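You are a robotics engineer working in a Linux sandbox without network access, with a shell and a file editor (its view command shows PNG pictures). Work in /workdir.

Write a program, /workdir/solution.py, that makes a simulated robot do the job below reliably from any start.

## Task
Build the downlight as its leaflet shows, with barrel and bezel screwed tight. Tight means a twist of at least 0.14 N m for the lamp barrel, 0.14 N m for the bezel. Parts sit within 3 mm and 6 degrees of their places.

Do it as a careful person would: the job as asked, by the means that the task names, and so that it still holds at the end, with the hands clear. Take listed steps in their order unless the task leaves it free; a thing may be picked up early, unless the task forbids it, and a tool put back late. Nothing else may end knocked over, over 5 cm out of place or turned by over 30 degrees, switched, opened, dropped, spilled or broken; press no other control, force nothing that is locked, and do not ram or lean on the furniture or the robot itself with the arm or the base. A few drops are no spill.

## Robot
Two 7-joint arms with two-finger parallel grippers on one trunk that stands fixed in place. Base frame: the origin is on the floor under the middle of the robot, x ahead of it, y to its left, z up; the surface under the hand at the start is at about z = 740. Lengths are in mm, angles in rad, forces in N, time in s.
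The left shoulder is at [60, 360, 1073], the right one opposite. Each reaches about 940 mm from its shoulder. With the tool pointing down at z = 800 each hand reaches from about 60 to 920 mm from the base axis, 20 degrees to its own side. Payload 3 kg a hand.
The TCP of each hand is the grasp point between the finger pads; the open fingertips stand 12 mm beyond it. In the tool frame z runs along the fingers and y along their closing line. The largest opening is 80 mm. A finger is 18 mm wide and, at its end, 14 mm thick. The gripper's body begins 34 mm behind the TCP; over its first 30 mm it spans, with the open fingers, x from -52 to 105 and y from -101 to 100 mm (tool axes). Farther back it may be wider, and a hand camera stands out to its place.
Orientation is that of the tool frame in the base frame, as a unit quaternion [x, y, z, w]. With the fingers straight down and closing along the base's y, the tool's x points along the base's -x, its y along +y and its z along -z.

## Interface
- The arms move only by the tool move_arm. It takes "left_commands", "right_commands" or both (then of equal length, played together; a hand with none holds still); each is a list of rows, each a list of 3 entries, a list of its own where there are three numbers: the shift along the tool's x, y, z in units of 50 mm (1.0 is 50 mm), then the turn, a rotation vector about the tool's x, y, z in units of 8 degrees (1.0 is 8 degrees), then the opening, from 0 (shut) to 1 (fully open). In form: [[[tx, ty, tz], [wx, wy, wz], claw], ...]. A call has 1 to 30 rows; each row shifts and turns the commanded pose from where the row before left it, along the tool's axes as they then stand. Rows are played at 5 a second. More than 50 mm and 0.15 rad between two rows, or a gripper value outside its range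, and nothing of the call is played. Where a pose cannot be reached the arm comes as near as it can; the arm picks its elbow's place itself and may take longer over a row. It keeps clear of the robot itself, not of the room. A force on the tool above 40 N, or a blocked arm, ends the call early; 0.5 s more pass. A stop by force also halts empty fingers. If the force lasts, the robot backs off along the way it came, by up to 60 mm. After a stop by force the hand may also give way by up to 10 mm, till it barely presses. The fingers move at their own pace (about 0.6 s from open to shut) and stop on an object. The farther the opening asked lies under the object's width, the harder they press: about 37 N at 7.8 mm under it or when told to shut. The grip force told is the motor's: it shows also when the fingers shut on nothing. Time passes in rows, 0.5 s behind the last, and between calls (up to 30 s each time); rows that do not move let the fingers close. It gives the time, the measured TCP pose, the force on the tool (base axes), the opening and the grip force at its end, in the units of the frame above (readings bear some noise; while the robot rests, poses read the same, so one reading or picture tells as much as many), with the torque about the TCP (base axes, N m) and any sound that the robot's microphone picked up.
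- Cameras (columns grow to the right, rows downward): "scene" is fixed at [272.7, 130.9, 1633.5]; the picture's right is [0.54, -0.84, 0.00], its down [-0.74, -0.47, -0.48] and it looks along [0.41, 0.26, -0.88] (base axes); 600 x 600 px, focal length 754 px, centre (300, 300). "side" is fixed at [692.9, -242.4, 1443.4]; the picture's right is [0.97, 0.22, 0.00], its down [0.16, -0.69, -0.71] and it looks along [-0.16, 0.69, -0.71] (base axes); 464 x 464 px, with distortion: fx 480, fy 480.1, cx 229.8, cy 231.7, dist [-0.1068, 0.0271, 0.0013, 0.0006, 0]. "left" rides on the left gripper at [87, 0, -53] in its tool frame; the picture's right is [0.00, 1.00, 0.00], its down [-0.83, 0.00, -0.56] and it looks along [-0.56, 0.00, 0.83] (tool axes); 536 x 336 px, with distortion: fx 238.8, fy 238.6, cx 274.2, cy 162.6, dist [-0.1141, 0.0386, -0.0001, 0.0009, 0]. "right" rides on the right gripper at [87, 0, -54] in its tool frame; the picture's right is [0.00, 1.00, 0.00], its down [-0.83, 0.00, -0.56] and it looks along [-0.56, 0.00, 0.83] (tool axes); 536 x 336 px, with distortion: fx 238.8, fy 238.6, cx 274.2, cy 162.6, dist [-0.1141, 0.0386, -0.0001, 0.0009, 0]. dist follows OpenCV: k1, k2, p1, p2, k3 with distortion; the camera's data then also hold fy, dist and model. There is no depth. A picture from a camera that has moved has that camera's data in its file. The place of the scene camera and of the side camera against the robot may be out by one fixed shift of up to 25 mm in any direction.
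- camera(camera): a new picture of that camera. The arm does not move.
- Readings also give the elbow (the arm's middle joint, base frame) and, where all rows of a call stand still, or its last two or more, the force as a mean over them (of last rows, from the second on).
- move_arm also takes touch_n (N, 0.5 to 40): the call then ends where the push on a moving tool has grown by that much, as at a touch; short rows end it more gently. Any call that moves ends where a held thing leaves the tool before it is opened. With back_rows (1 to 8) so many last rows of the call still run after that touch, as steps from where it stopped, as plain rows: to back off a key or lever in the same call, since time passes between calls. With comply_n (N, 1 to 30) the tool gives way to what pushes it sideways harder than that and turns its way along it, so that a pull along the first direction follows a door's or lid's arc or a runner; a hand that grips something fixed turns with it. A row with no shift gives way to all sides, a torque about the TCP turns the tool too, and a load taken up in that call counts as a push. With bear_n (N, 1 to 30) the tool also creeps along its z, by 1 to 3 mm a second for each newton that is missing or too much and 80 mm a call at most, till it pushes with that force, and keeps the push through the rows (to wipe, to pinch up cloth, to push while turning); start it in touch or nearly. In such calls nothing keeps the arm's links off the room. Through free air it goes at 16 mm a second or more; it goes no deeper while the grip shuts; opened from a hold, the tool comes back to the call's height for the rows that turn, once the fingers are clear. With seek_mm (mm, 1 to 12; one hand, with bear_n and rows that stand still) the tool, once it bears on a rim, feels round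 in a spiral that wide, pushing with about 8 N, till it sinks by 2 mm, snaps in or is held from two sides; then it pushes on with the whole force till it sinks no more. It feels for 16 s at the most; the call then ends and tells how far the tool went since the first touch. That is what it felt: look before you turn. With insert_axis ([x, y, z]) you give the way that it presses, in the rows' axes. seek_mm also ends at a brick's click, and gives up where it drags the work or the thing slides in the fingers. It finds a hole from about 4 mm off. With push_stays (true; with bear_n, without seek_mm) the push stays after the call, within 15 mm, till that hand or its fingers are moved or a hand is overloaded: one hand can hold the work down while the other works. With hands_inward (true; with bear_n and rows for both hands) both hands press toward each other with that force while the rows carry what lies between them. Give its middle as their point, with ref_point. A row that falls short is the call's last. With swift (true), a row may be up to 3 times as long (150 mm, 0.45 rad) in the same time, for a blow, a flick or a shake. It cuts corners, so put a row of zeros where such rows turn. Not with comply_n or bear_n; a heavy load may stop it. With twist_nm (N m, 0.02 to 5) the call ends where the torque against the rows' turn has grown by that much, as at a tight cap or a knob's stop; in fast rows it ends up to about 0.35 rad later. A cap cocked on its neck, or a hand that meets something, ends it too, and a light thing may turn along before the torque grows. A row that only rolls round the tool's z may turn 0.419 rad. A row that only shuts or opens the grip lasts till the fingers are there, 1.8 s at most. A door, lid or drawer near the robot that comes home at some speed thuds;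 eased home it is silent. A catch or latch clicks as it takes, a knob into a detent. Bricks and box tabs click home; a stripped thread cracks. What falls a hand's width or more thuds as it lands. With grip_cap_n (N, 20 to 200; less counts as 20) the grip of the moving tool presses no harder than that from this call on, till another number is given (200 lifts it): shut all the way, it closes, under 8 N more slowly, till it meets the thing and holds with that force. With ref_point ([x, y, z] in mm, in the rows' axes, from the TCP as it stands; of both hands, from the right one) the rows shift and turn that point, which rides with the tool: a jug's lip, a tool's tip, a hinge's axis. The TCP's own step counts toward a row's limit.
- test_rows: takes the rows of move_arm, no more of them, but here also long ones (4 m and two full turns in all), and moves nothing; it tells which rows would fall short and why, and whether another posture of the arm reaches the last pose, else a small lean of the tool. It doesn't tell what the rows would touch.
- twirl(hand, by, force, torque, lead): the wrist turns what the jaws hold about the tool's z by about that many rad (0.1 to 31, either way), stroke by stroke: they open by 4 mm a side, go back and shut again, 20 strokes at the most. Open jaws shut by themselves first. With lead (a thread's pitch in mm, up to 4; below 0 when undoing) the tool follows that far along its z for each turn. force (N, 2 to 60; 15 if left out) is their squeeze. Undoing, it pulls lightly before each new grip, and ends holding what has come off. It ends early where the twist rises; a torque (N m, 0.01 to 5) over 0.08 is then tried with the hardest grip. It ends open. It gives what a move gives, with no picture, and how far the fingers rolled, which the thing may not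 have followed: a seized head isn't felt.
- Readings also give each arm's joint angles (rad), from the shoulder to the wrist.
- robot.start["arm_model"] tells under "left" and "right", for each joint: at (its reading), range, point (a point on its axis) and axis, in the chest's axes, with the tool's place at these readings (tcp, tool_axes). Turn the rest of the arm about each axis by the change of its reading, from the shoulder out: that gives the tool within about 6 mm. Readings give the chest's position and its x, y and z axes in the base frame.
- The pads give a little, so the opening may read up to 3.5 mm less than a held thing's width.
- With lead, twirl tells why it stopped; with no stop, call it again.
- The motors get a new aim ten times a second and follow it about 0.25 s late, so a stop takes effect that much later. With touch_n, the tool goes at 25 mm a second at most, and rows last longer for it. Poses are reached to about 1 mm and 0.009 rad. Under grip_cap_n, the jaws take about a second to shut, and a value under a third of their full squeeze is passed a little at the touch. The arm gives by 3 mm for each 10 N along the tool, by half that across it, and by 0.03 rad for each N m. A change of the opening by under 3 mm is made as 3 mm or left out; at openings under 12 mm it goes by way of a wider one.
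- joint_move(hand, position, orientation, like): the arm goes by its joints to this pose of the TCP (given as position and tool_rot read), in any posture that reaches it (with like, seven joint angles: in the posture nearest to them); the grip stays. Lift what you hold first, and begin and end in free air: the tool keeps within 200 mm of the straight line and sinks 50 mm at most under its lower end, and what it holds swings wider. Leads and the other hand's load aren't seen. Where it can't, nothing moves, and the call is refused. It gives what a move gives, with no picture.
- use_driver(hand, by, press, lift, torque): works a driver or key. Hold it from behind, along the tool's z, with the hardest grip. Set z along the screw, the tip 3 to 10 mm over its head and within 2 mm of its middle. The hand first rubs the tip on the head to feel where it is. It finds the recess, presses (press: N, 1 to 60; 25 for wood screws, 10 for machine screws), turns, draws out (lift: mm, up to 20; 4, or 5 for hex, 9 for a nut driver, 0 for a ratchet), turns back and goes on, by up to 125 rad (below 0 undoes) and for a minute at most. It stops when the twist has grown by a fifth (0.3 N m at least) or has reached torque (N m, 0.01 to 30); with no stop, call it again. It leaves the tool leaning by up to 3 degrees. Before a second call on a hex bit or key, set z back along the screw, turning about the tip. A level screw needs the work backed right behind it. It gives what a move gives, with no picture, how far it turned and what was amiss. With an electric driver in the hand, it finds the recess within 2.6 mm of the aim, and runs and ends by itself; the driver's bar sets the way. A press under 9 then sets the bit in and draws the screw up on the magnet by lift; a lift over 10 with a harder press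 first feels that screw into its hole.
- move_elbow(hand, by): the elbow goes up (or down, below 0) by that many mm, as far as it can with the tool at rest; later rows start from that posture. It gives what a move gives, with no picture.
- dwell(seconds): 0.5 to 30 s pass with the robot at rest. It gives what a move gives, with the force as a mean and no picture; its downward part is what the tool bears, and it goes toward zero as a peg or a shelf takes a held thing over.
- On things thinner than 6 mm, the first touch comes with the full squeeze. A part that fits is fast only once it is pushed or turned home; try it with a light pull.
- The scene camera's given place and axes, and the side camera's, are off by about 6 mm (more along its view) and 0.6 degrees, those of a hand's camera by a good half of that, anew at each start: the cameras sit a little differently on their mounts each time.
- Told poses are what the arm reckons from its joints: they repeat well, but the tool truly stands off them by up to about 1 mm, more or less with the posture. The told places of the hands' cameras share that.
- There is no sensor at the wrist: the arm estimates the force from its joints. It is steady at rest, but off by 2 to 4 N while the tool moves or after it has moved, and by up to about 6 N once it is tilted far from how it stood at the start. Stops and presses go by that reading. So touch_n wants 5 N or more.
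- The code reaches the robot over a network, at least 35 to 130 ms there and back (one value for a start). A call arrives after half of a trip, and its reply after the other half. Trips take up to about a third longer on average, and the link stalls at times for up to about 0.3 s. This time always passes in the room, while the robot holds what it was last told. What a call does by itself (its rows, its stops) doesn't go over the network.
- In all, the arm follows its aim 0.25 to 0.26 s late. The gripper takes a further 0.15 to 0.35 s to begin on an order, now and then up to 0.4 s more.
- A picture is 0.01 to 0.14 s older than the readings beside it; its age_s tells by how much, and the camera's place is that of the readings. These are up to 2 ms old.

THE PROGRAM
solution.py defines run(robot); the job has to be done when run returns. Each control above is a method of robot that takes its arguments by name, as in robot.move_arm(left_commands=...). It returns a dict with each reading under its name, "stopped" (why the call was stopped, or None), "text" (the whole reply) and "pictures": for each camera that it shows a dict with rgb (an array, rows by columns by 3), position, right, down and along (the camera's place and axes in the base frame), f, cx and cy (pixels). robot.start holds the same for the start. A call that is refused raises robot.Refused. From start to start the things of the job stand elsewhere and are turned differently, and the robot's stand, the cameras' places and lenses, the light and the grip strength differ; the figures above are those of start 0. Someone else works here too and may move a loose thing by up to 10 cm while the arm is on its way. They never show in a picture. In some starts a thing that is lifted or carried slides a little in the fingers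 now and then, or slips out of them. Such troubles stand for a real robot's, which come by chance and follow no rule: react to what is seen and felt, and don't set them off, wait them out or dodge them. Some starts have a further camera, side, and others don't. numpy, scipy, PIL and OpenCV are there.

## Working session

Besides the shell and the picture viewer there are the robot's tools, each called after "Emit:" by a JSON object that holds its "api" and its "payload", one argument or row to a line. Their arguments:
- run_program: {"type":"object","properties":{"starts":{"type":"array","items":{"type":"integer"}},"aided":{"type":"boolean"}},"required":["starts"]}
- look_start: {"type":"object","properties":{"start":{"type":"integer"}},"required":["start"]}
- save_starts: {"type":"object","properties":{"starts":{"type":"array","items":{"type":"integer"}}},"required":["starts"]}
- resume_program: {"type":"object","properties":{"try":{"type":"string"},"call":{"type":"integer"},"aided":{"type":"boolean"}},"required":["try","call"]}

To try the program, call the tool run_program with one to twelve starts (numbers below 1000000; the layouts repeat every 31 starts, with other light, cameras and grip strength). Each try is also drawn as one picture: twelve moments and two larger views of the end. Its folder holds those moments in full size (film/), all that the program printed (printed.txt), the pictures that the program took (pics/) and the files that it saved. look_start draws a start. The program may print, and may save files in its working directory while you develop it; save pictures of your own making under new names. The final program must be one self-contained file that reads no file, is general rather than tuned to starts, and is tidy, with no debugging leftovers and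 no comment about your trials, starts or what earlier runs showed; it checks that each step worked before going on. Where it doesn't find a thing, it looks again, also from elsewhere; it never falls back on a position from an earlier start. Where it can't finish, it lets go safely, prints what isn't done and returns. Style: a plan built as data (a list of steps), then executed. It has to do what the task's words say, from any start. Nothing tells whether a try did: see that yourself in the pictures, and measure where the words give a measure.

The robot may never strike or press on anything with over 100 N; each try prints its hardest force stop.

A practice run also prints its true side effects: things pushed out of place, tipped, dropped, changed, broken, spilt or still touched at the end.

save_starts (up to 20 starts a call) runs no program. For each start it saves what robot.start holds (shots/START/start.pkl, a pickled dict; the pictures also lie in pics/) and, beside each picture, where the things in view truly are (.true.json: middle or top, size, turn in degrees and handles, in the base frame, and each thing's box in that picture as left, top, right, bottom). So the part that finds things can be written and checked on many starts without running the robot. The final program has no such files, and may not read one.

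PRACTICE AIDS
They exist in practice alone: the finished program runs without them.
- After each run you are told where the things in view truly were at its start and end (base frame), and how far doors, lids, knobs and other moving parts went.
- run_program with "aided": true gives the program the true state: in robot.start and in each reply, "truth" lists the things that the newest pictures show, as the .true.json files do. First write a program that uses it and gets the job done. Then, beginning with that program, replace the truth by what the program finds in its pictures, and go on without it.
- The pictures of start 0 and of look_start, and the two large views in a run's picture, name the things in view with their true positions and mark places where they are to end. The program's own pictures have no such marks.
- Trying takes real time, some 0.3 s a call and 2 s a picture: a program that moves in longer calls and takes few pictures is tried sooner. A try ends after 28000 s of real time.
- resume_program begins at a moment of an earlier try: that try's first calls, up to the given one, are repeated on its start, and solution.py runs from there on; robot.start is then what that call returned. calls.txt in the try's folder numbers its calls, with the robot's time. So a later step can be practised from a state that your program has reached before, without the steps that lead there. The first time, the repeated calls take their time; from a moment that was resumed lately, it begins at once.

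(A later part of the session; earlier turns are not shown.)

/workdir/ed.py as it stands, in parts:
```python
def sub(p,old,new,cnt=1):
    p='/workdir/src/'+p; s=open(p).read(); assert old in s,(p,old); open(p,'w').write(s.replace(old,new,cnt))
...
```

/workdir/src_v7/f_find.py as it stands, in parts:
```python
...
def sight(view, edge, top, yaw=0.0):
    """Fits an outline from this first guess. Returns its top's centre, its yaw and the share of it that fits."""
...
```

```bash
cd /workdir && cat src/g_eye.py
```

```text
@dataclass
class Place:
    """Where the centre of a part's top is, and how the part is turned."""
    top: np.ndarray
    yaw: float = 0.0
    lie: Lie = LEVEL   # None for a part that may have fallen and has yet to be examined

    def settled(self):
        """Whether a clip is as high as its lie would have it."""
        return abs(self.top[2] - TABLE - self.lie.height) < 3

    def level_pitch(self, yaw, pitch):
        """The hand's pitch at which the part is level, once gripped at this yaw and pitch."""
        return pitch + self.lie.tilt * np.cos(np.radians(yaw - self.yaw))


class Eye:
    """Takes pictures with the hand's camera and finds parts in them."""

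    def __init__(self, hand):
        self.hand = hand
        self.mount = np.zeros(6)   # shared by all views, so that calibrating corrects the earlier ones too
        self.shift = np.zeros(3)
        self.table = None          # the tones of the bare table

    def look(self):
        hand = self.hand
        view = View(hand.robot.camera(camera="left")["pictures"]["left"], hand.position, hand.width, self.mount)
        view.place = view.place - self.shift
        if hand.hold:
            view.hide(hand.hold.corners)
        if self.table is None:
            tones, seen = view.at(grid((580, 320), 100, 4, 0))
            self.table = np.median(tones[seen], 0)
        return view

    def align(self, views):
        """Takes out the fixed shift between the told places of the camera and of the TCP."""
        terms = np.concatenate([np.c_[view.axes, np.eye(3)] for view in views] + [[0.3 * np.eye(6)[5]]])
        levers = np.concatenate([view.place - view.tcp for view in views] + [[0]])
        shift = np.linalg.lstsq(terms, levers, rcond=None)[0][3:]
        self.shift = self.shift + shift
        for view in views:
            view.place = view.place - shift

    def sightings(self, views, part, guess, span):
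        """Each view that shows the part within span of the guess, with the pixel of its top's centre."""
        points = grid(guess, span + 52, 1.5, guess[2] - TABLE)
        found = []
        for view in views:
            score = np.nan_to_num(likeness(view, part, points, self.table), nan=-1) * (apart(points, guess) < span)
            if score.max() > 0.15:
                top, _, share = sight(view, part.edge, points.reshape(-1, 3)[score.argmax()])
                if share > max(0.4, 0.9 - score.max()):
                    found.append((view, view.project(top)))
            print("     sight", part.name, round(score.max(), 2), (round(share, 2), top) if score.max() > .15 else None)  #DBG
        return found

    def locate(self, views, part, guess, span=15):
        """The centre of the part's top near the guess, or None."""
        if part in CLIPS:
            points = grid(guess, span + 20, 0.4, guess[2] - TABLE)
            found = [(view, view.project(patch.mean(0))) for view in views
                     for patch in paddles(view, points, self.table) if apart(patch.mean(0), guess) < span]
        else:
            found = self.sightings(views, part, guess, span)
        return adjust([(guess, found)])[0] if found else None

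    def place_of(self, views, part, guess):
        """Where a part near the guess is and how it lies, or None."""
        if part in CLIPS:
            paddle = self.locate(views, part, guess, 22)
            return None if paddle is None else Place(paddle, *clip_pose(views, paddle, self.table))
        found = self.sightings(views, part, guess, 22)
        top = adjust([(guess, found)])[0]
        foot_up = part.foot and sharpness(views, top, part.foot[0]) > 1.5 * sharpness(views, top, part.foot[1])
        print("   upright?", len(found), len(views), top - guess, [round(sharpness(views, top, r), 3) for r in part.foot])  #DBG
        if len(found) > len(views) / 2 and abs(top[2] - guess[2]) < 2 and not foot_up:
            return Place(at_height(top, part.top))
        place = Place(*drum_pose(views, part, top, self.table))
        return place if apart(place.top, guess) < 45 else None

    def agreement(self, views, part, points):
        """How well the views agree on the part's top being at each point of a grid."""
        scores = np.array([likeness(view, part, points, self.table) for view in views])
        peaks, seen = ndimage.maximum_filter(np.nan_to_num(scores, nan=-9), (1, 9, 9)), np.isfinite(scores)
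        return ndimage.uniform_filter((peaks * seen).sum(0) / (seen.sum(0) + 0.3), 5)

    def search(self, views, parts, room, taken, before):
        """Where the tops of those parts are that the views show on the table, away from the taken places.

        The part that fits best gets its place first. The place where a part was before counts a little more."""
        points, scores, tops = room.area(350, 1.5, 0), {}, {}
        for part in parts:
            scores[part] = self.agreement(views, part, points + part.top * UP) * room.on_table(points)
            if part in before:
                scores[part][apart(points, before[part].top) < 10] += 0.12
        while scores:
            for score, place in product(scores.values(), [*taken, *tops.values()]):
                score[apart(points, place) < 35] = 0
            part = max(scores, key=lambda part: scores[part].max())
            score = scores.pop(part)
            print("   search", part.name, round(score.max(), 2), points.reshape(-1, 3)[score.argmax()])  #DBG
            if score.max() > 0.4:
                tops[part] = at_height(points.reshape(-1, 3)[score.argmax()], part.top)
        return tops

    def search_stray(self, views, room):
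        """Where something that the room does not know of hides the table, or None."""
        points = room.area(350, 3, 14)
        looks = [view.at(points) for view in views]
        hidden = sum(seen & ~is_bare(tones - self.table) for tones, seen in looks)
        share = hidden / (sum(seen for _, seen in looks) + 0.3) * room.on_table(points)
        for name in room.posts:
            share[share > 0] *= room.gap(points[share > 0], [name]) > 3
        bulk = ndimage.gaussian_filter(share ** 2, 3.5)
        print("   stray", round(bulk.max(), 2), points.reshape(-1, 3)[bulk.argmax()])  #DBG
        return points.reshape(-1, 3)[bulk.argmax()] if bulk.max() > 0.45 else None

    def search_paddles(self, views, room):
        """The middles of the paddles on the table, those that most views agree on first."""
        points = room.area(350, 1.5, 15)
        seen = [(view, patch.mean(0)) for view in views for patch in paddles(view, points, self.table)]
        seen, found = [(view, spot) for view, spot in seen if room.on_table(spot)], []
        while seen:
            guesses = [view.place + (spot - view.place) * (view.place[2] - TABLE - height) / (view.place[2] - spot[2])
                       for view, spot in seen for height in (15, 5, 25, 10, 20, 30)]
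            near = np.array([[np.linalg.norm(view.project(guess) - view.project(spot)) for view, spot in seen]
                             for guess in guesses])
            best = (8 - near).clip(0).sum(1).argmax()
            agreeing = [(view, view.project(spot)) for (view, spot), miss in zip(seen, near[best]) if miss < 8]
            found.append(adjust([(guesses[best], agreeing)])[0])
            print("   paddle at", found[-1], len(agreeing))  #DBG
            seen = [sighting for sighting, miss in zip(seen, near[best]) if miss >= 8]
        return found
```

```bash
cd /workdir && cat src/h_scout.py
```

```text
# ---------------------------------------------------------------- where things are

# Places to look the table over from: mm from the leaflet, mm from the wall, yaw.
CORNERS = ((120, 170, -60), (120, 400, 60), (310, 400, 60), (310, 170, -60))
SIDES = ((200, 150, -90), (210, 290, 0), (200, 480, 90))


class Scout:
    """Keeps track of the loose parts and of the lamp, which is the heat sink with all that is on it."""

    def __init__(self, hand):
        self.hand, self.pilot, self.eye = hand, Pilot(hand), Eye(hand)
        self.room = self.pilot.room
        self.places = {}                         # of the parts on the table
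        self.to_fit = [*CLIPS, *(part for part in ROUND if part is not SINK)]
        self.lifted = None                       # the last part picked up, which may have fallen over
        self.offered = None                      # the last part brought to the lamp, which may be on it
        self.lamp, self.crown = Place(np.zeros(3)), SINK
        self.gauged = np.zeros(3)                # where the lamp stood when its yaw was measured
        self.filled = []                         # the sides of the heat sink that have their clip
        self.views, self.groups = [], []         # of the last survey
        self.calibrated = False

    def explore(self):
        """Finds the bounds of the table and everything on it."""
        self.hand.park_other()
        views = []
        for station, pitch in (([602, 300, 1047], -34), ([680, 300, 1047], -12)):
            self.pilot.travel(station, [0, pitch, -0.5])
            views.append(self.eye.look())
        self.room.chart(views, self.eye.table)
        views += self.overview(CORNERS)
        self.room.chart(views, self.eye.table)
        self.survey(views)
        self.room.chart(self.views, self.eye.table)
        print("room", self.room.wall, self.room.back, self.room.front)  #DBG

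    def tour(self, stations, postures):
        """Takes a picture at each of the stations in each of the postures."""
        views = []
        for posture in postures:
            for station in stations(*posture[:2]):
                self.pilot.travel(station, posture)
                views.append(self.eye.look())
        return views

    def overview(self, spots):
        """Takes a picture of the table from high over each of the spots, or from as near to it as the arm reaches."""
        def stations(yaw, pitch):
            return [[room.back - back - short, room.wall - wall, TABLE + 300] - attitude(yaw, pitch) @ CAMERA]

        room, views = self.room, []
        for back, wall, yaw in spots:
            for short in (0, 30, 60, 90):
                postures = self.pilot.postures(stations, [yaw, yaw / 2, 0], [-25], 80, near=yaw)
                if len(postures):
                    views += self.tour(stations, postures[:1])
                    break
        return views

    def three_sides(self, stations):
        """A posture each for the stations from the right, the front and the left, as far as there is room."""
        return [posture for yaw in (-95, 0, 95)
                for posture in self.pilot.postures(stations, yaw + YAWS[9:16], [0, -15], 80, near=yaw)[:1]]

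    def survey(self, views=()):
        """Finds the lamp and all loose parts, looking again from elsewhere if one is missing."""
        views = list(views) or self.overview(CORNERS)
        try:
            self.pick_out(views)
        except Lost:
            print("   again")  #DBG
            self.pick_out(views + self.overview(SIDES))

    def pick_out(self, views):
        """Finds the lamp and all loose parts in these views."""
        held = self.hand.hold and self.hand.hold.part
        self.pick_out_round(views, held)
        self.pick_out_clips(views, held)
        self.mark()
        if self.lifted in ROUND and self.lifted in self.to_fit and not held:
            self.trace(views, self.lifted)
        print("survey", {part.name: (place.top, place.yaw) for part, place in self.places.items()}, self.lamp)  #DBG

    def pick_out_round(self, views, held):
        """Finds the lamp, by its paddles once it has both, and the round parts that stand upright."""
        eye, taken = self.eye, []
        if len(self.filled) == 2:
            pairs = list(combinations(eye.search_paddles(views, self.room), 2))
            if not pairs:
                raise Lost("the lamp is not to be seen")
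            pair = min(pairs, key=lambda two: abs(apart(*two) - 2 * PADDLE_REACH))
            self.lamp.top = at_height(np.mean(pair, 0), self.crown.top)
            taken.append(self.lamp.top)
        loose = [part for part in ROUND if part is not held and (part in self.to_fit or part is SINK and not taken)]
        tops = eye.search(views, loose, self.room, taken, self.places)
        for part in loose:
            if part not in tops and (part is not self.lifted or part is SINK):
                raise Lost(f"the {part.name} is not to be seen")
        self.views, self.groups = views, [(top, eye.sightings(views, part, top, 15)) for part, top in tops.items()]
        adjusted = adjust(self.groups, None if self.calibrated else eye.mount) if tops else []
        self.places = {part: Place(at_height(top, part.top)) for part, top in zip(tops, adjusted)}
        if SINK in tops:
            self.lamp.top = self.places.pop(SINK).top

    def pick_out_clips(self, views, held):
        """Finds the clips in the lamp, the loose ones and their holder. One that is not in the holder comes first."""
        found = self.eye.search_paddles(views, self.room)
        seated = [paddle for paddle in found if self.offered and self.sits(paddle)]
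        if any(apart(*two) > PADDLE_REACH for two in combinations(seated, 2)):
            self.filled = [0, 180]
        elif seated and not self.filled:
            self.filled = [0]
        self.follow_paddles(seated)
        clips = [clip for clip in self.missing_clips() if clip is not held]
        loose = [paddle for paddle in found
                 if all(np.linalg.norm(paddle - self.pocket(side)) > 12 for side in self.filled)][:len(clips)]
        if len(loose) < len(clips):
            raise Lost("a clip is not to be seen")
        for clip, paddle in zip(clips, sorted(loose, key=lambda paddle: -abs(paddle[2] - TABLE - LEVEL.height))):
            self.places[clip] = Place(paddle, 0, None)
            if abs(paddle[2] - TABLE - clip.top) < 4:
                yaw = clip_yaw(views, paddle, self.eye.table)
                self.places[clip] = Place(at_height(paddle, clip.top), yaw)
                self.room.posts["holder"] = posts(paddle, yaw, range(-89, 0, 21), 26, 16)

    def trace(self, views, part):
        """Finds a round part that has left the hand, whichever way up it is, unless it may be on the lamp."""
        spot = self.places[part].top if part in self.places else self.eye.search_stray(views, self.room)
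        if spot is not None:
            self.places[part] = Place(at_height(spot, part.top), 0, None)
            self.mark()
        elif part is not self.offered:
            raise Lost(f"the {part.name} is not to be seen")

    def follow_paddles(self, found):
        """Takes the lamp's yaw from the paddles that belong to it. Returns how far it has turned clockwise."""
        lamp = self.lamp
        ends = [end for end in found if abs(apart(end, lamp.top) - PADDLE_REACH) < 6]
        if not ends or not self.filled:
            return 0.0
        period = 360 / len(self.filled)
        turn = np.mean([wrap(lamp.yaw + self.filled[0] - bearing(end - lamp.top) - 60, period) + 60 for end in ends])
        lamp.yaw -= turn
        return turn

    def calibrate(self):
        """Looks at one part from three sides to learn how the camera sits on the hand."""
        def stations(yaw, _):
            return [top + 90 * UP + 40 * heading(yaw), top + 60 * UP]

        choices = []
        for part in (SINK, LED, LENS, BEZEL):
            top = self.places.get(part, self.lamp).top
            choices.append((part, top, self.three_sides(stations)))
            if len(choices[-1][2]) == 3:
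                break
        part, top, postures = max(choices, key=lambda choice: len(choice[2]))
        views = self.tour(stations, postures)
        self.eye.align(self.views + views)
        sightings = self.eye.sightings(views, part, top, 15)
        top = adjust([(top, 3 * sightings), *self.groups], self.eye.mount)[0]
        print("mount", part.name, self.eye.mount, self.eye.shift, len(views), np.array([np.linalg.norm(view.project(top) - pixel) for view, pixel in sightings]))  #DBG
        if sum(np.linalg.norm(view.project(top) - pixel) < 1.5 for view, pixel in sightings) < 4:
            raise Lost(f"the {part.name} is not where it was")
        self.calibrated = True
        self.pick_out(self.views)

    def examine(self, part):
        """Looks at a part from three sides to see how it lies, from farther back if there is no room over it."""
        def stations(yaw, _):
            return [guess + 75 * UP + ahead * heading(yaw)]

        guess, views = self.places[part].top, []
        for ahead in (25, -30, -70):
            if len(views) < 2:
                views += self.tour(stations, self.three_sides(stations))
        if not views:
            raise Failed(f"the {part.name} is out of reach")
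        place = self.eye.place_of(views, part, guess)
        print("examined", part.name, place)  #DBG
        if place is None:
            raise Lost(f"the {part.name} is not where it was")
        self.places[part] = place
        self.mark()

    def pocket(self, side):
        """Where the paddle of the clip on this side of the heat sink belongs."""
        return at_height(self.lamp.top + PADDLE_REACH * heading(self.lamp.yaw + side), PADDLE_HEIGHT)

    def sits(self, paddle):
        """Whether a paddle is that of a clip in a pocket, however the lamp is turned."""
        return abs(apart(paddle, self.lamp.top) - PADDLE_REACH) < 5 and -5 < paddle[2] - TABLE - PADDLE_HEIGHT < 3

    def missing_clips(self):
        return CLIPS[len(self.filled):]

    def mark(self):
        """Tells the room where the parts are."""
        for name in (*ROUND, *CLIPS, "lamp"):
            self.room.posts.pop(name, None)
        for part, place in self.places.items():
            steps, height = ((0, -18), 23) if part in CLIPS else ((0,), part.top)
            self.room.posts[part] = posts(place.top, place.yaw, steps, part.radius, height)
        lamp, hold = self.lamp, self.hand.hold
        if SINK not in (*self.places, hold and hold.part):
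            self.room.posts["lamp"] = np.concatenate([posts(lamp.top, 0, [0], 32, max(46, self.crown.top))] + [
                posts(lamp.top, lamp.yaw + side, (36, 55), 14, 33) for side in self.filled])

    def find_lamp(self, yaw, crown):
        """Measures where the lamp stands and how it is turned, taking its top to be this crown. Returns the views."""
        hand, lamp = self.hand, self.lamp
        guess = at_height(lamp.top, crown.top)

        def stations(yaw, _):
            steep = guess + 100 * UP + 45 * heading(yaw)
            return [steep] if hand.hold and crown is not SINK else [steep, guess + 75 * UP]

        views = self.tour(stations, [self.pilot.best(stations, yaw + YAWS[6:19], [0, 15], hand.opening, near=yaw)])
        top = self.eye.locate(views, crown, guess)
        print("   lamp", top, None if top is None else top - guess)  #DBG
        if top is None or abs(top[2] - guess[2]) > 5:
            raise Lost(f"the {crown.name} is not where it should be")
        lamp.top, self.crown = at_height(top, crown.top), crown
        if crown.axis:
            middle, _, share = sight(views[0], crown.axis, lamp.top)
            print("   axis", middle - lamp.top, round(share, 2))  #DBG
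            lamp.top = middle if share > 0.6 else lamp.top
        known = apart(top, self.gauged) < 5
        if crown is SINK and not (known and hand.hold):
            guesses = lamp.yaw + np.arange(-12, 13, 4) if self.filled or known and self.offered else range(0, 180, 4)
            lamp.yaw += wrap(pockets_yaw(views, top, guesses) - lamp.yaw, 180)
            self.gauged = top
            print("   yaw", round(lamp.yaw, 1))  #DBG
        self.mark()
        return views

    def across(self):
        """The hand's yaw, near its present one, for looking at the lamp across the line of its pockets."""
        return wrap(self.lamp.yaw + 90 - self.hand.yaw / 2, 180) + self.hand.yaw / 2

    def lookout(self, yaw):
        """Where the hand sees the lamp's top and, however the lamp is turned, one of its paddles."""
        return self.lamp.top + 85 * UP + 15 * heading(yaw)

    def watch(self, posture):
        """Looks at the lamp from above. Returns how far it has turned clockwise since the last look."""
        lamp = self.lamp
        self.pilot.travel(self.lookout(posture[0]), posture, ("lamp",))
        view = self.eye.look()
        top = self.eye.locate([view], self.crown, lamp.top)
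        if top is None:
            raise Lost("the lamp is not where it was")
        print("   moved", top - lamp.top)  #DBG
        lamp.top = at_height(top, self.crown.top)
        patches = paddles(view, grid(top, 85, 0.5, PADDLE_HEIGHT), self.eye.table)
        turn = self.follow_paddles([patch.mean(0) for patch in patches])
        print("   turned", round(turn, 1))  #DBG
        return turn
```

```bash
cd /workdir && cp -r src src_v8 && python3 - <<'E'
from ed import sub
sub('src/g_eye.py','''            if score.max() > 0.15:
                top, _, share = sight(view, part.edge, points.reshape(-1, 3)[score.argmax()])
                if share > max(0.4, 0.9 - score.max()):
''','''            if score.max() > 0.15:
                top, _, share = sight(view, part.edge, points.reshape(-1, 3)[score.argmax()])
                if share < 0.7:
                    top, _, share = max((top, _, share), sight(view, part.edge, guess), key=lambda fit: fit[2])
                if share > max(0.4, 0.9 - score.max()):
''')
sub('src/g_eye.py','abs(top[2] - guess[2]) < 2 and not foot_up','-3 < top[2] - guess[2] < 5 and not foot_up')
E
cat ed.py; grep -n "def sight" -A32 src/f_find.py | head -80; cat exp_drop2.py; cat build.sh; cat sm2.sh
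```

```text
def sub(p,old,new,cnt=1):
    p='/workdir/src/'+p; s=open(p).read(); assert old in s,(p,old); open(p,'w').write(s.replace(old,new,cnt))
def between(p,a,b,new):
    p='/workdir/src/'+p; s=open(p).read(); i=s.index(a); j=s.index(b,i) if b else len(s); open(p,'w').write(s[:i]+new+s[j:])
57:def sight(view, edge, top, yaw=0.0):
58-    """Fits an outline from this first guess. Returns its top's centre, its yaw and the share of it that fits."""
59-    for reach in (3.0, 2.0, 1.5):
60-        outlines = [silhouette(view, top + turned(solid, yaw)) for solid in edge.solids]
61-        points, outward = map(np.concatenate, zip(*outlines))
62-        if edge.cover is not None:
63-            hull = cv2.convexHull(view.project(top + edge.cover).astype(np.float32))
64-            bare = [cv2.pointPolygonTest(hull, pixel, True) < -1 for pixel in view.project(points).tolist()]
65-            points, outward = points[bare], outward[bare]
66-        if len(points) < 12:
67-            return top, yaw, 0.0
68-        found, strength = steepest(view, edge, view.project(points), outward, reach)
69-        weight = np.sqrt(strength.clip(0, 15) / 15)
70-
71-        def misses(change):
72-            moved = view.project(top + np.r_[change[:2], 0] + turned(points - top, change[2]))
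73-            return np.r_[(((moved - found) * outward).sum(1) + change[3]) * weight, change / edge.slack]
74-
75-        fit = least_squares(misses, np.zeros(4), loss="cauchy", f_scale=0.25)
76-        top, yaw = top + np.r_[fit.x[:2], 0], yaw + fit.x[2]
77-    return top, yaw, np.mean((strength > 0) & (np.abs(fit.fun[:-4]) < 0.5))
78-
79-
80-def adjust(groups, mount=None):
81-    """Places things from where they were sighted, and the camera on its mount too if that is given.
82-
83-    A group is a thing's expected top and its sightings, each a view and a pixel."""
84-    tops = np.array([top for top, _ in groups])
85-
86-    def misses(values):
87-        shifts, prior = values[:tops.size].reshape(-1, 3), []
88-        if mount is not None:
89-            mount[:] = values[tops.size:]


_lift = Builder.lift
_dropped = set()


def _droplift(self, hold):
    _lift(self, hold)
    if hold.part in (BARREL, REFLECTOR, LED) and hold.part not in _dropped and hold.view:
        _dropped.add(hold.part)
        self.hand.glide(self.hand.aim - 25 * UP)
        self.hand.hold = None
        self.hand.jaws(80)
        print("DROPPED", hold.part.name)
        raise Lost("dropped")


Builder.lift = _droplift
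#!/bin/bash
# ./build.sh -> final file; ./build.sh dbg.py -> with debug lines and wrapper
cd /workdir
if [ $# = 0 ]; then cat src/[a-z]_*.py | grep -v '#DBG$' > solution.py; else cat src/[a-z]_*.py "$@" > solution.py; fi
python3 -m py_compile solution.py; wc -l solution.py
#!/bin/bash
# short summary of a run
echo "#### $1"
grep -v '^     sight\|search\|^       \|^survey\|^     pic\|seen\|paddle\|yaw [-0-9.]*$\|grip\|  lamp\|moved\|turned\|^==\|^Step\|give\|Twist' runs/$1/out.txt | sed 's/Place(top=array//; s/  */ /g' | awk '/^ feel/{printf "{%s,%s:%s}", $2,$3,$4; next} /^ slide/{ if ($2>0.9||$2<-0.9||$3<0.3) printf "<s%s %s>", $2,$3; next} /^stroke/{printf "%s ", $2; next} /^put/{printf "put "; next} /^take/{printf "\n%s ", $0; next} /^tighten/{printf "T%s:%s/%s ", $2,$3,$5; next} /^screw/{printf "\n%s ", $0; next} {print substr($0,1,170)}'; echoTraceback (most recent call last):
  File "<stdin>", line 2, in <module>
  File "/workdir/ed.py", line 2, in sub
    p='/workdir/src/'+p; s=open(p).read(); assert old in s,(p,old); open(p,'w').write(s.replace(old,new,cnt))
                           ~~~~^^^
FileNotFoundError: [Errno 2] No such file or directory: '/workdir/src/src/g_eye.py'
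```

```bash
cd /workdir && cat src/i_job.py
```

```text
# ---------------------------------------------------------------- the job


@dataclass(frozen=True)
class Fit:
    """How a part is held and how it goes on. Heights are those of its foot above the table."""
    part: Part
    grip: float    # the TCP above the foot
    width: float   # between the pads
    rim: float     # where it would be caught if it were off its place
    seat: float    # where it comes to rest
    play: tuple    # how far under and over its seat it may be felt to be
    crown: Part    # what the top of the lamp then looks like
    key: float = 0  # the turn after which it fits again, 0 for any


def lamp_with(name, top, edge, *rims, axis=None):
    return Part(f"lamp with the {name}", 32, top, edge, rims, axis=axis)


# The barrel's foot as it shows under the lens, which has some play.
UNDER_LENS = Edge((drum(23.8, -34, -47),), -1, np.r_[drum(22, 0), drum(23, -21)], (9, 9, 9, 0.15))
SINK_FIT = Fit(SINK, 45.5, 39, 0, 0, (0, 0), SINK, 180)
CLIP_FITS = [Fit(clip, 21.5, 14.2, 18.7, 8.8, (-3, 7), SINK, 360) for clip in CLIPS]
LED_FIT = Fit(LED, 13.5, 32.9, 46, 40, (-3, 3), lamp_with("LED module", 47.5, LED.edge, 17, 6.5), 180)
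BARREL_FIT = Fit(BARREL, 24, 47.7, 40, 36.5, (-2.2, 1.8), lamp_with("barrel", 70.5, BARREL.edge, 20.5, 22.5))
REFLECTOR_FIT = Fit(REFLECTOR, 26, 38.9, 66, 53, (-4, 4),
                    lamp_with("reflector", 70, Edge((drum(20, 0, -3.5),), 1), 18, 20))
LENS_FIT = Fit(LENS, 16, 38.5, 70, 67.3, (-2.2, 1.4),
               lamp_with("lens", 79, Edge((drum(20, 0, -9),)), 20, axis=UNDER_LENS))
BEZEL_FIT = Fit(BEZEL, 23, 59.2, 65, 65, (-2.2, 1.3), lamp_with("bezel", 85.8, Edge((drum(29.8, 0),)), 17, 30))
PITCHES = (0, -10, 10, -20, 20, -30, 30)
TIPPING = (25, -50)   # the pitches at which a clip is gripped and let go to give it a quarter turn
ROLLING = (28, -56)   # the same for a round part
LOWEST = 13.5         # the TCP above the table with the fingertips just clear of it
FEEL = 0.9 * block(range(-3, 4), range(-2, 3), [0])   # where to try when a part is caught: forward, sideways
LIGHT_PUSH, FIRM_PUSHES = 11, (25, 27, 29, 29)        # N, for running a ring down and for tightening it
TIGHT = 0.18                                          # N m: what is asked for, and a margin
TRIES = 8


def dip(pitch):
    """How much lower the fingers' lowest corner is when they are pitched."""
    return max(0.0, 12 * np.cos(np.radians(pitch)) + 9 * abs(np.sin(np.radians(pitch))) - 12)


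def approach(top, grip, pitch):
    """Two places to look at a part from, and where the TCP grips it."""
    return [top + 105 * UP, top + (45 + 1.7 * max(pitch, 0)) * UP, at_height(top, grip + dip(pitch))]


def opening_for(width):
    return min(80, width + 18)


class Builder(Scout):
    """The steps of the job."""

    def __init__(self, robot):
        super().__init__(Hand(robot))
        self.creep = np.zeros(3)   # how the hand gives way sideways for each mm that it presses down
        self.blocked = []          # yaws at which the hand met something on its way down to the part in question

    def persist(self, action, arguments):
        """Does a step, looking the table over and starting anew whenever something is lost."""
        for attempt in range(TRIES):
            try:
                if attempt:
                    self.rise()
                    self.survey()
                return action(self, *arguments)
            except Lost as trouble:
                reason = trouble
                print(f"  Looking again: {trouble}.")
        raise Failed(reason)

    def rise(self):
        """Lifts the hand above everything on the table."""
        hand = self.hand
        hand.glide(at_height(hand.aim, max(hand.aim[2] - TABLE, 150)))
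        if not hand.hold:
            hand.jaws(80)

    def withdraw(self):
        """Puts down what the hand may still hold and lifts it clear."""
        with suppress(Lost, Failed, self.hand.robot.Refused):
            if self.hand.hold:
                self.rise()
                self.lay_down(self.hand.pitch)
        with suppress(Lost, self.hand.robot.Refused):
            self.hand.glide(at_height(self.hand.aim, 200))

    # ------------------------------------------------------------ picking up

    def ways_to(self, top, grip, width, yaws, pitches, spared):
        """The postures, the best first, in which the open fingers can come down to either side of a part."""
        yaws = [yaw for yaw in yaws if all(abs(wrap(yaw - other)) > 40 for other in self.blocked)]
        opening = opening_for(width)
        return self.pilot.postures(lambda _, pitch: approach(top, grip, pitch), yaws, pitches, opening, spared)

    def out_of_reach(self, part):
        """The trouble to raise when no way to a part is left. After a new look, all ways count again."""
        self.blocked = []
        return Lost(f"the {part.name} is out of reach")

    def grip(self, part, point, yaw, narrowest, widest):
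        """Comes down on a point and shuts the fingers."""
        hand, opening = self.hand, self.hand.opening
        hand.glide(at_height(point, hand.aim[2] - TABLE), yaw=yaw)
        aim = point - (hand.position - hand.aim)
        if not (hand.glide(aim + 2.5 * UP, touch_n=10) and hand.glide(aim, step=1)):
            self.blocked.append(hand.yaw)
            raise Lost(f"something is in the way to the {part.name}")
        hand.jaws(0)
        print("   grip", hand.position - point, hand.width)  #DBG
        if not narrowest < hand.width < widest:
            hand.jaws(opening)
            raise Lost(f"the {part.name} is not between the fingers")
        self.blocked = []

    def lift(self, hold):
        hand = self.hand
        hand.hold, self.lifted = hold, hold.part
        del self.places[hold.part]
        self.mark()
        hand.glide(hand.aim + 20 * UP, step=10)
        hand.glide(hand.aim + 100 * UP)

    def way_to_take(self, fit):
        """A posture for picking a part up, at best one from which it can go on the lamp, and the grip's height."""
        part, place = fit.part, self.places[fit.part]
        grip = max(LOWEST, place.top[2] - TABLE + fit.grip - part.top)
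        yaws, spared = (both_ways(place.yaw), (part, "holder")) if part in CLIPS else (YAWS, (part,))
        postures = self.ways_to(place.top, grip, fit.width, yaws, PITCHES, spared)
        for posture in postures:
            if self.placing(fit, place.level_pitch(*posture[:2]), place.yaw - posture[0], 0):
                return posture, grip
        return next(iter(postures), None), grip

    def take(self, fit):
        """Picks a loose part up."""
        hand, part = self.hand, fit.part
        self.set_upright(fit)
        place, (posture, grip) = self.places[part], self.way_to_take(fit)
        if posture is None:
            raise self.out_of_reach(part)
        print("take", part.name, posture)  #DBG
        hand.jaws(opening_for(fit.width))
        self.pilot.travel(approach(place.top, grip, posture[1])[0], posture)
        views = []
        for station, span in enumerate((15, 5)):
            if station:
                hand.glide(approach(place.top, grip, posture[1])[station])
            views.append(self.eye.look())
            top = self.eye.locate(views[-1:], part, place.top, span)
            if top is None:
                raise Lost(f"the {part.name} is not where it was")
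            print("   seen", turned(top - place.top, -hand.yaw))  #DBG
            place.top = np.r_[top[:2], place.top[2]]
        if part is SINK:
            place.yaw = pockets_yaw(views, top, range(0, 180, 4))
        elif part is LED:
            place.yaw = holes_yaw(views[1], top)
        elif part in CLIPS and place.lie is LEVEL:
            place.yaw = clip_yaw(views, top, self.eye.table)
        yaw = hand.yaw + (wrap(place.yaw - hand.yaw, 180) if part in CLIPS else 0)
        self.grip(part, approach(place.top, grip, posture[1])[2], yaw, fit.width - 2.5, fit.width + 2.5)
        pitch, top = place.level_pitch(hand.yaw, hand.pitch), (place.top - hand.position) @ hand.tool
        solid = block((-34, 14), (-11, 11), (-23, 6)) if part in CLIPS else drum(part.radius + 2, -8 - part.top, 2)
        hold = Hold(part, hand.width, top + turned(solid, place.yaw) @ attitude(hand.yaw, pitch), place.yaw - hand.yaw,
                    pitch, (attitude(0, pitch) @ top - part.top * UP) * [1, 0, 1])
        if part in ROUND:
            xs, ys = np.arange(-1, 1, 0.02) * (fit.width / 2 + 3), np.arange(-1, 1, 0.04) * fit.width / 4
            hold.view = self.eye.look()
            hold.face = place.top + turned(block(xs, ys, [0]), hand.yaw).reshape(len(xs), -1, 3)
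        self.lift(hold)

    # ------------------------------------------------------------ what has fallen over

    def set_upright(self, fit):
        """Sees to it that a part is the right way up, and that a clip is within reach."""
        part = fit.part
        for _ in range(TRIES):
            if self.places[part].lie is None:
                self.examine(part)
            place = self.places[part]
            if part in CLIPS and (place.lie.roll or not place.settled() or self.way_to_take(fit)[0] is None):
                self.shift_clip(fit)
            elif place.lie.roll:
                self.turn_over(fit)
            else:
                return
            self.places[part] = Place(at_height(self.hand.position, 7 if part in CLIPS else part.top), 0, None)
            self.mark()
        raise Failed(f"the {part.name} does not turn the right way up")

    def seize(self, part, ways):
        """Picks a part up in the first of the ways that there is room for. Returns its number.

        A way is a point over the grip, the grip's height and width, and the yaws and pitches that will do."""
        hand = self.hand
        for spared, number in product([(part,), (part, "holder")], range(len(ways))):
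            top, grip, width, yaws, pitches = ways[number]
            for posture in self.ways_to(top, grip, width, yaws, pitches, spared)[:1]:
                print("seize", part.name, number, posture, width, grip)  #DBG
                _, over, point = approach(top, grip, posture[1])
                hand.jaws(opening_for(width))
                self.pilot.travel(over, posture)
                self.grip(part, point, posture[0], 5, width + 6)
                self.lift(Hold(part, hand.width, block((-30, 30), (-30, 30), (-5, 30)), offset=-grip * UP))
                return number
        raise self.out_of_reach(part)

    def shift_clip(self, fit):
        """Carries a clip to a free place, with a quarter turn about its length if it needs one and there is room."""
        hand, place = self.hand, self.places[fit.part]
        roll = place.lie.roll
        height = 0 if place.settled() and place.lie is not LEVEL else place.top[2] - TABLE
        by_ends = place.top + CLIP_MIDDLE * heading(place.yaw), max(LOWEST, height + 9), CLIP_LENGTH
        by_sides = place.top, max(LOWEST, height + 2), fit.width
        askew = by_ends[0], by_sides[1], CLIP_LENGTH - 4
        crosswise = both_ways(place.yaw + 90)
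        legward = [yaw for yaw in crosswise if roll == 180 or abs(wrap(yaw - place.yaw - roll)) < 1]
        ways = [(*by_ends, legward, TIPPING[:1]), (*by_sides, both_ways(place.yaw), PITCHES),
                (*by_ends, crosswise, PITCHES), (*askew, YAWS[np.abs(wrap(YAWS - place.yaw, 180)) < 55], PITCHES)]
        if self.seize(fit.part, ways) == 0:
            self.lay_down(TIPPING[1], 0)
        else:
            self.lay_down(hand.pitch, place.yaw + (-90 if roll < 0 else 90) - hand.yaw)

    def turn_over(self, fit):
        """Rolls a round part over on a free place, or only carries it there if it has to be taken by its ends."""
        part, place = fit.part, self.places[fit.part]
        if place.lie is UPSIDE_DOWN:
            # The bezel is held above its flange. Like the lens, it tips upright by itself after a quarter turn.
            grips = {BEZEL: [part.top], LENS: [LOWEST]}.get(part, [max(LOWEST, part.top / 2), part.radius])
            ways = [(place.top, grips[0], fit.width, YAWS, PITCHES)]
        else:
            # By its ends it is taken at its wall, which keeps the pads out of its bore.
            grips, wall = [part.radius], (part.radius - 3) * heading(place.yaw + 90)
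            ways = [(place.top + side * wall, part.radius, width, both_ways(place.yaw + turn), PITCHES)
                    for side, width, turn in ((0, fit.width, 0), (-1, part.top, 90), (1, part.top, 90))]
        if self.seize(part, ways) == 0:
            self.roll_over(grips)
        else:
            self.lay_down(self.hand.pitch)

    def roll_over(self, grips):
        """Stands the held part on a free place and gives it a quarter turn from a new grip at each of these heights."""
        hand, hold = self.hand, self.hand.hold
        part = hold.part
        spot, posture = self.free_place(hand.pitch, swing=ROLLING)
        yaw, _, swivel = posture
        self.set_down(spot, posture)
        for grip in grips:
            self.let_go(24)
            self.pilot.travel(at_height(spot, 75), [yaw, ROLLING[0], swivel])
            self.grip(part, at_height(spot, grip + dip(ROLLING[0])), yaw, hold.width - 3, hold.width + 3)
            hand.hold = hold
            hand.glide(at_height(spot, 60))
            self.pilot.travel(at_height(spot, 60), [yaw, ROLLING[1], swivel])
            self.lower(at_height(spot, part.radius + 9), part.radius - 2.5)
        self.let_go(24)

    # ------------------------------------------------------------ putting down

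    def lower(self, target, depth):
        """Steps down through target till the hand is held up, but no more than a little past depth under it."""
        hand = self.hand
        hand.glide(target + 4 * UP, touch_n=8)
        lag = hand.position - hand.aim
        for down in np.arange(-2.2, depth + 6.5, 1.2):
            hand.glide(target - down * UP - lag)
            print("      ", round(down, 1), hand.position - target, hand.force)  #DBG
            if hand.position[2] - target[2] + down > 1.2:
                break
        hand.glide(hand.position - lag + 0.3 * UP)

    def let_go(self, spare=12):
        hand = self.hand
        width, hand.hold = hand.hold.width, None
        hand.jaws(width + spare)
        hand.glide(hand.aim + 60 * UP)

    def set_down(self, spot, posture):
        """Lowers what the hand holds till it stands on the table."""
        height = 15 - self.hand.hold.offset[2]
        self.pilot.travel(at_height(spot, height + 70), posture)
        self.hand.glide(at_height(spot, height + 20))
        self.lower(at_height(spot, height - 5), height - LOWEST)

    def free_place(self, pitch, twist=None, swing=()):
        """A free place for what the hand holds, and a posture of this pitch for putting it there.

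        With a twist, there is to be room for tipping it over with the hand turned by that much."""
        hand, room = self.hand, self.room
        spots = room.area(250, 25, 0).reshape(-1, 3)
        margin = np.minimum(room.margin(spots), room.gap(spots, room.posts) - 60)
        for spot in spots[np.argsort(apart(spots, hand.position) / 50 - margin.clip(None, 30))[:40]]:
            def stations(yaw, pitch):
                high, _, low = approach(spot, LOWEST + 2, pitch)
                return [station + step * heading(yaw) for station in (high, low) for step in (-12, 12)]

            yaws = YAWS
            if twist is not None:
                tipping = self.pilot.postures(stations, YAWS, TIPPING[:1], opening_for(CLIP_LENGTH), sweep=(-12, 12))
                yaws = wrap(np.unique(tipping[:, 0]) - twist)
            postures = self.pilot.postures(stations, yaws, [pitch], 80, near=hand.yaw, swing=swing)
            if len(postures):
                print("lay down", spot, postures[0])  #DBG
                return spot, postures[0]
        raise Failed(f"there is no place for the {hand.hold.part.name}")

    def lay_down(self, pitch, twist=None):
        """Leaves what the hand holds on a free place, opening the jaws fully as it may tip over."""
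        self.set_down(*self.free_place(pitch, twist))
        self.let_go(80)

    def site_margin(self, spots, yaw):
        """How much room is left if the lamp stands on these spots with its pockets along yaw."""
        room = self.room
        things = [name for name in room.posts if name not in ("lamp", SINK)]
        gaps = [room.gap(spots + step * heading(yaw), things) - reach
                for step, reach in ((-PADDLE_REACH, 34), (0, 45), (PADDLE_REACH, 34))]
        return np.min([room.margin(spots), *gaps], 0)

    def make_room(self):
        """Moves the heat sink to a free place unless it has one."""
        hand, lamp = self.hand, self.lamp
        spots, yaws = self.room.area(250, 10, SINK.top).reshape(-1, 3), (90, 60, 120, 30, 150, 0)
        margins = np.array([self.site_margin(spots, yaw).clip(None, 20) for yaw in yaws])
        merit = margins - np.abs(np.subtract(yaws, 90))[:, None] / 20 - apart(spots, lamp.top) / 50
        sites = [(spots[best % len(spots)], yaws[best // len(spots)]) for best in np.argsort(-merit.ravel())[:60]]
        enough = min(0, margins.max() - 10)
        print("site", [self.site_margin(lamp.top[None], yaw)[0].round() for yaw in yaws], sites[0], margins.max())  #DBG
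        if not hand.hold:
            if max(self.site_margin(lamp.top[None], yaw)[0] for yaw in yaws) >= enough:
                self.find_lamp(0, SINK)
                if self.site_margin(lamp.top[None], lamp.yaw)[0] >= enough:
                    self.find_lamp(self.across(), SINK)
                    return
            self.places[SINK] = Place(lamp.top, lamp.yaw)
            lamp.top, lamp.yaw = sites[0]
            self.mark()
            self.take(SINK_FIT)
        hold, self.gauged = hand.hold, np.zeros(3)
        for site in sites:
            lamp.top, lamp.yaw = site
            placing = self.placing(SINK_FIT, hold.pitch, hold.twist, hand.yaw)
            if placing:
                self.set_down(lamp.top - turned(hold.offset, placing[1][0]), placing[1])
                self.let_go()
                self.mark()
                self.find_lamp(self.across(), SINK)
                return
        self.lay_down(hand.pitch)
        raise Lost("the heat sink cannot be set in a free place as it is held")

    # ------------------------------------------------------------ putting on

    def goal(self, fit, side):
        """Where a part's top belongs, as seen from above."""
        return self.pocket(side) if fit.part in CLIPS else self.lamp.top

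    def placing(self, fit, pitch, twist, near):
        """The side of the lamp and the posture for putting on a part that is turned by twist against the hand."""
        for side in [side for side in (0, 180) if side not in self.filled] if fit.part in CLIPS else [0]:
            def stations(*_):
                return [at_height(self.goal(fit, side), fit.seat + fit.grip + rise) for rise in (0, 30, 60, 90)]

            yaws = YAWS
            if fit.key:
                yaws = wrap(self.lamp.yaw + side - twist, fit.key) + fit.key * np.arange(-1, 2)
                yaws = yaws[np.abs(yaws) < 200]
            for posture in self.pilot.postures(stations, yaws, [pitch], fit.width + 10, ("lamp", fit.part), near)[:1]:
                return side, posture
        return None

    def slid(self):
        """How far the held part is seen to have slid down in the fingers. For a clip that cannot be seen."""
        hold = self.hand.hold
        return slide(hold.view, self.eye.look(), hold.face) if hold.view else 0.0

    def feel_in(self, fit, side, posture):
        """Lowers the held part on its place, then on the places round it, till it goes down to its seat.

        A clip goes in a little nearer to the axis than it comes to rest, and if it goes too deep it has passed outside
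        its pocket. A part that keeps going too deep has turned in the fingers."""
        hand, goal, depth = self.hand, self.goal(fit, side), fit.rim - fit.seat
        inward = (self.lamp.top - goal) * [1, 1, 0] / PADDLE_REACH
        target = at_height(goal + 0.9 * inward, fit.rim) - turned(hand.hold.offset, posture[0])
        print("put", fit.part.name, side, posture, hand.hold.offset, self.lamp)  #DBG
        self.pilot.travel(target + 25 * UP, posture, ("lamp",))
        headroom, sideways = (4, 2.5) if fit.part in CLIPS else (0, 1.2)
        slid, too_deep = self.slid(), 0
        for step in sorted(FEEL, key=lambda step: np.hypot(step[0], step[1] * sideways))[:21]:
            self.lower(target + turned(step, hand.yaw) + (slid + headroom) * UP, depth + headroom)
            slid = self.slid()
            short = hand.position[2] - target[2] - slid + depth - 0.3
            print("   feel", *step[:2].round(1), round(short, 1), "short")  #DBG
            if fit.play[0] < short < fit.play[1]:
                return True
            if short <= fit.play[0]:
                target, too_deep = target + 1.8 * inward, too_deep + 1
            if too_deep == 4:
                break
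            hand.glide(at_height(hand.aim, target[2] - TABLE + slid + headroom + 5))
        return False

    def set_in(self, fit):
        """Takes the held part to the lamp and leaves it in its place."""
        hand, hold = self.hand, self.hand.hold
        placing = self.placing(fit, hold.pitch, hold.twist, hand.yaw)
        if placing:
            self.find_lamp(placing[1][0], self.crown)
            placing = self.placing(fit, hold.pitch, hold.twist, hand.yaw)
        self.offered = fit.part
        if not (placing and self.feel_in(fit, *placing)):
            self.rise()
            self.lay_down(hand.pitch)
            raise Lost(f"the {fit.part.name} does not go on as it is held")
        self.let_go()

    def put_on(self, fit):
        """Fetches a part, sets it on the lamp and checks that it sits there."""
        if fit.part in self.places:
            self.take(fit)
        if self.hand.hold:
            self.set_in(fit)
        views = self.find_lamp(self.across(), fit.crown)
        if fit.part in self.missing_clips():
            seen = {side: self.eye.locate(views, fit.part, self.pocket(side), 12) for side in (0, 180)}
            print("   paddles", [None if seen[side] is None else turned(seen[side] - self.pocket(side), -self.lamp.yaw - side) for side in seen])  #DBG
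            self.filled = [side for side, paddle in seen.items() if paddle is not None and self.sits(paddle)]
            self.mark()
            if fit.part in self.missing_clips():
                raise Lost(f"the {fit.part.name} does not sit in its pocket")
        self.to_fit.remove(fit.part)

    # ------------------------------------------------------------ screwing

    def stroke(self, push, turns):
        """Presses the fingertips on the lamp's top and turns clockwise in steps.

        Returns the mean torque, or None if the hand was stopped."""
        hand, touch = self.hand, self.lamp.top + TIP * UP
        hand.glide(touch + 15 * UP, touch + 3 * UP)
        lag, rest = hand.position - hand.aim, hand.force[2]
        depth, torques = 0.3 * push, []
        for turn in (0, 0, *turns):
            if not hand.glide(touch - lag + depth * (self.creep - UP), yaw=hand.yaw - turn, step=4):
                hand.glide(hand.aim + 30 * UP)
                return None
            print("      ", turn, round(depth, 1), hand.position - touch, hand.force, hand.torque)  #DBG
            if turn:
                torques.append(hand.torque)
                self.creep -= 0.5 * (hand.position - touch) * [1, 1, 0] / depth
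            depth = np.clip(depth + 0.3 * (push + rest - hand.force[2]), 2, 18)
        give, height = (hand.position - lag - hand.aim)[2], hand.position[2] - TIP - TABLE + 0.3
        print("   give", round(give, 1))  #DBG
        hand.glide(hand.position - lag + UP, step=4)
        hand.glide(hand.aim + 30 * UP)
        if give < 1:
            raise Lost("the fingers find nothing to press on")
        self.crown = replace(self.crown, top=height)
        self.lamp.top = at_height(self.lamp.top, height)
        return np.mean(torques)

    def idle_torque(self):
        """What the torque reads while the hand turns clockwise in free air."""
        hand, torques = self.hand, []
        for _ in range(10):
            hand.glide(hand.aim, yaw=hand.yaw - 5)
            torques.append(hand.torque)
        return np.mean(torques)

    def screw(self, fit, radius, seat):
        """Screws the lamp's top ring down, pressing on it at this radius, till its top is at the height seat."""
        hand, lamp = self.hand, self.lamp
        hand.jaws(2 * radius - 14)

        def stations(yaw, _):
            return [lamp.top + TIP * UP, self.lookout(yaw)]

        posture = self.pilot.best(stations, YAWS, [0], hand.opening, ("lamp",), 60, (0, 60, 120))
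        print("screw", posture)  #DBG
        self.watch(posture)
        self.run_down(fit, posture, seat)
        self.tighten(posture)
        self.mark()

    def run_down(self, fit, posture, seat):
        """Turns the ring under a light push till it is down and the lamp turns along.

        If the lamp turns along before that, the ring is not in its thread."""
        for _ in range(25):
            self.stroke(LIGHT_PUSH, [30] * (4 if self.crown.top > seat + 0.8 else 2))
            print("stroke", round(self.crown.top, 2))  #DBG
            if self.watch(posture) > 25:
                if self.crown.top < seat + 2:
                    return
                self.centre(fit, posture)
        raise Failed(f"the {fit.part.name} does not screw down")

    def centre(self, fit, posture):
        """Nudges a ring to the middle between the paddles by shutting the jaws on it there, in two directions."""
        hand, opening = self.hand, self.hand.opening
        print(f"  Centring the {fit.part.name}.")
        self.mark()
        views = self.find_lamp(self.across(), self.crown)
        ends = [self.eye.locate(views, CLIPS[0], self.pocket(side)) for side in (0, 180)]
        if any(end is None for end in ends):
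            raise Lost("a clip is not to be seen")
        middle = at_height(np.mean(ends, 0), self.crown.top - fit.part.top + fit.grip)
        print("   off", self.lamp.top - middle)  #DBG
        hand.jaws(80)
        self.pilot.travel(middle + 40 * UP, posture, ("lamp",))
        for turn in (0, 90):
            self.grip(fit.part, middle, posture[0] - turn, fit.width - 3, fit.width + 3)
            hand.jaws(80)
        hand.glide(middle + 40 * UP)
        hand.jaws(opening)
        self.watch(posture)

    def tighten(self, posture):
        """Turns the ring under a firm push till the twist is felt to be enough.

        Only the table's friction holds the lamp, and that grows with the push. So the thread has borne a firm twist
        too when the lamp turns along under a firm push."""
        turned_along = False
        for push in FIRM_PUSHES:
            idle = self.idle_torque()
            self.pilot.travel(self.lamp.top + 40 * UP, posture, ("lamp",))
            torque = self.stroke(push, [5] * 10)
            turn = self.watch(posture)
            print("tighten", push, torque and round(torque - idle, 3), round(idle, 3), round(turn), self.crown.top)  #DBG
            if torque is not None:
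                print(f"  Twist of {torque - idle:.2f} N m under a push of {push} N.")
                if torque - idle > TIGHT:
                    return
                turned_along |= turn > 20
        if not turned_along:
            raise Failed("the ring does not get tight")


PLAN = [
    ("look the table over", Builder.explore),
    ("calibrate the hand's camera", Builder.calibrate),
    ("give the heat sink room", Builder.make_room),
    ("put the first clip in", Builder.put_on, CLIP_FITS[0]),
    ("put the second clip in", Builder.put_on, CLIP_FITS[1]),
    ("set the LED module on its pins", Builder.put_on, LED_FIT),
    ("set the barrel on", Builder.put_on, BARREL_FIT),
    ("screw the barrel tight", Builder.screw, BARREL_FIT, 21.4, 66),
    ("put the reflector in", Builder.put_on, REFLECTOR_FIT),
    ("lay the lens on", Builder.put_on, LENS_FIT),
    ("set the bezel on", Builder.put_on, BEZEL_FIT),
    ("screw the bezel tight", Builder.screw, BEZEL_FIT, 25, 81.3),
]


def run(robot):
    builder = Builder(robot)
    for number, (words, action, *arguments) in enumerate(PLAN):
        print(f"Step {number + 1}: {words}.")
        try:
            builder.persist(action, arguments)
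        except (Failed, robot.Refused) as trouble:
            print(f"Stopped: {trouble}. Not done: {'; '.join(step[0] for step in PLAN[number:])}.")
            builder.eye.look()  #DBG
            break
    else:
        print("The downlight is built.")
    builder.withdraw()
```

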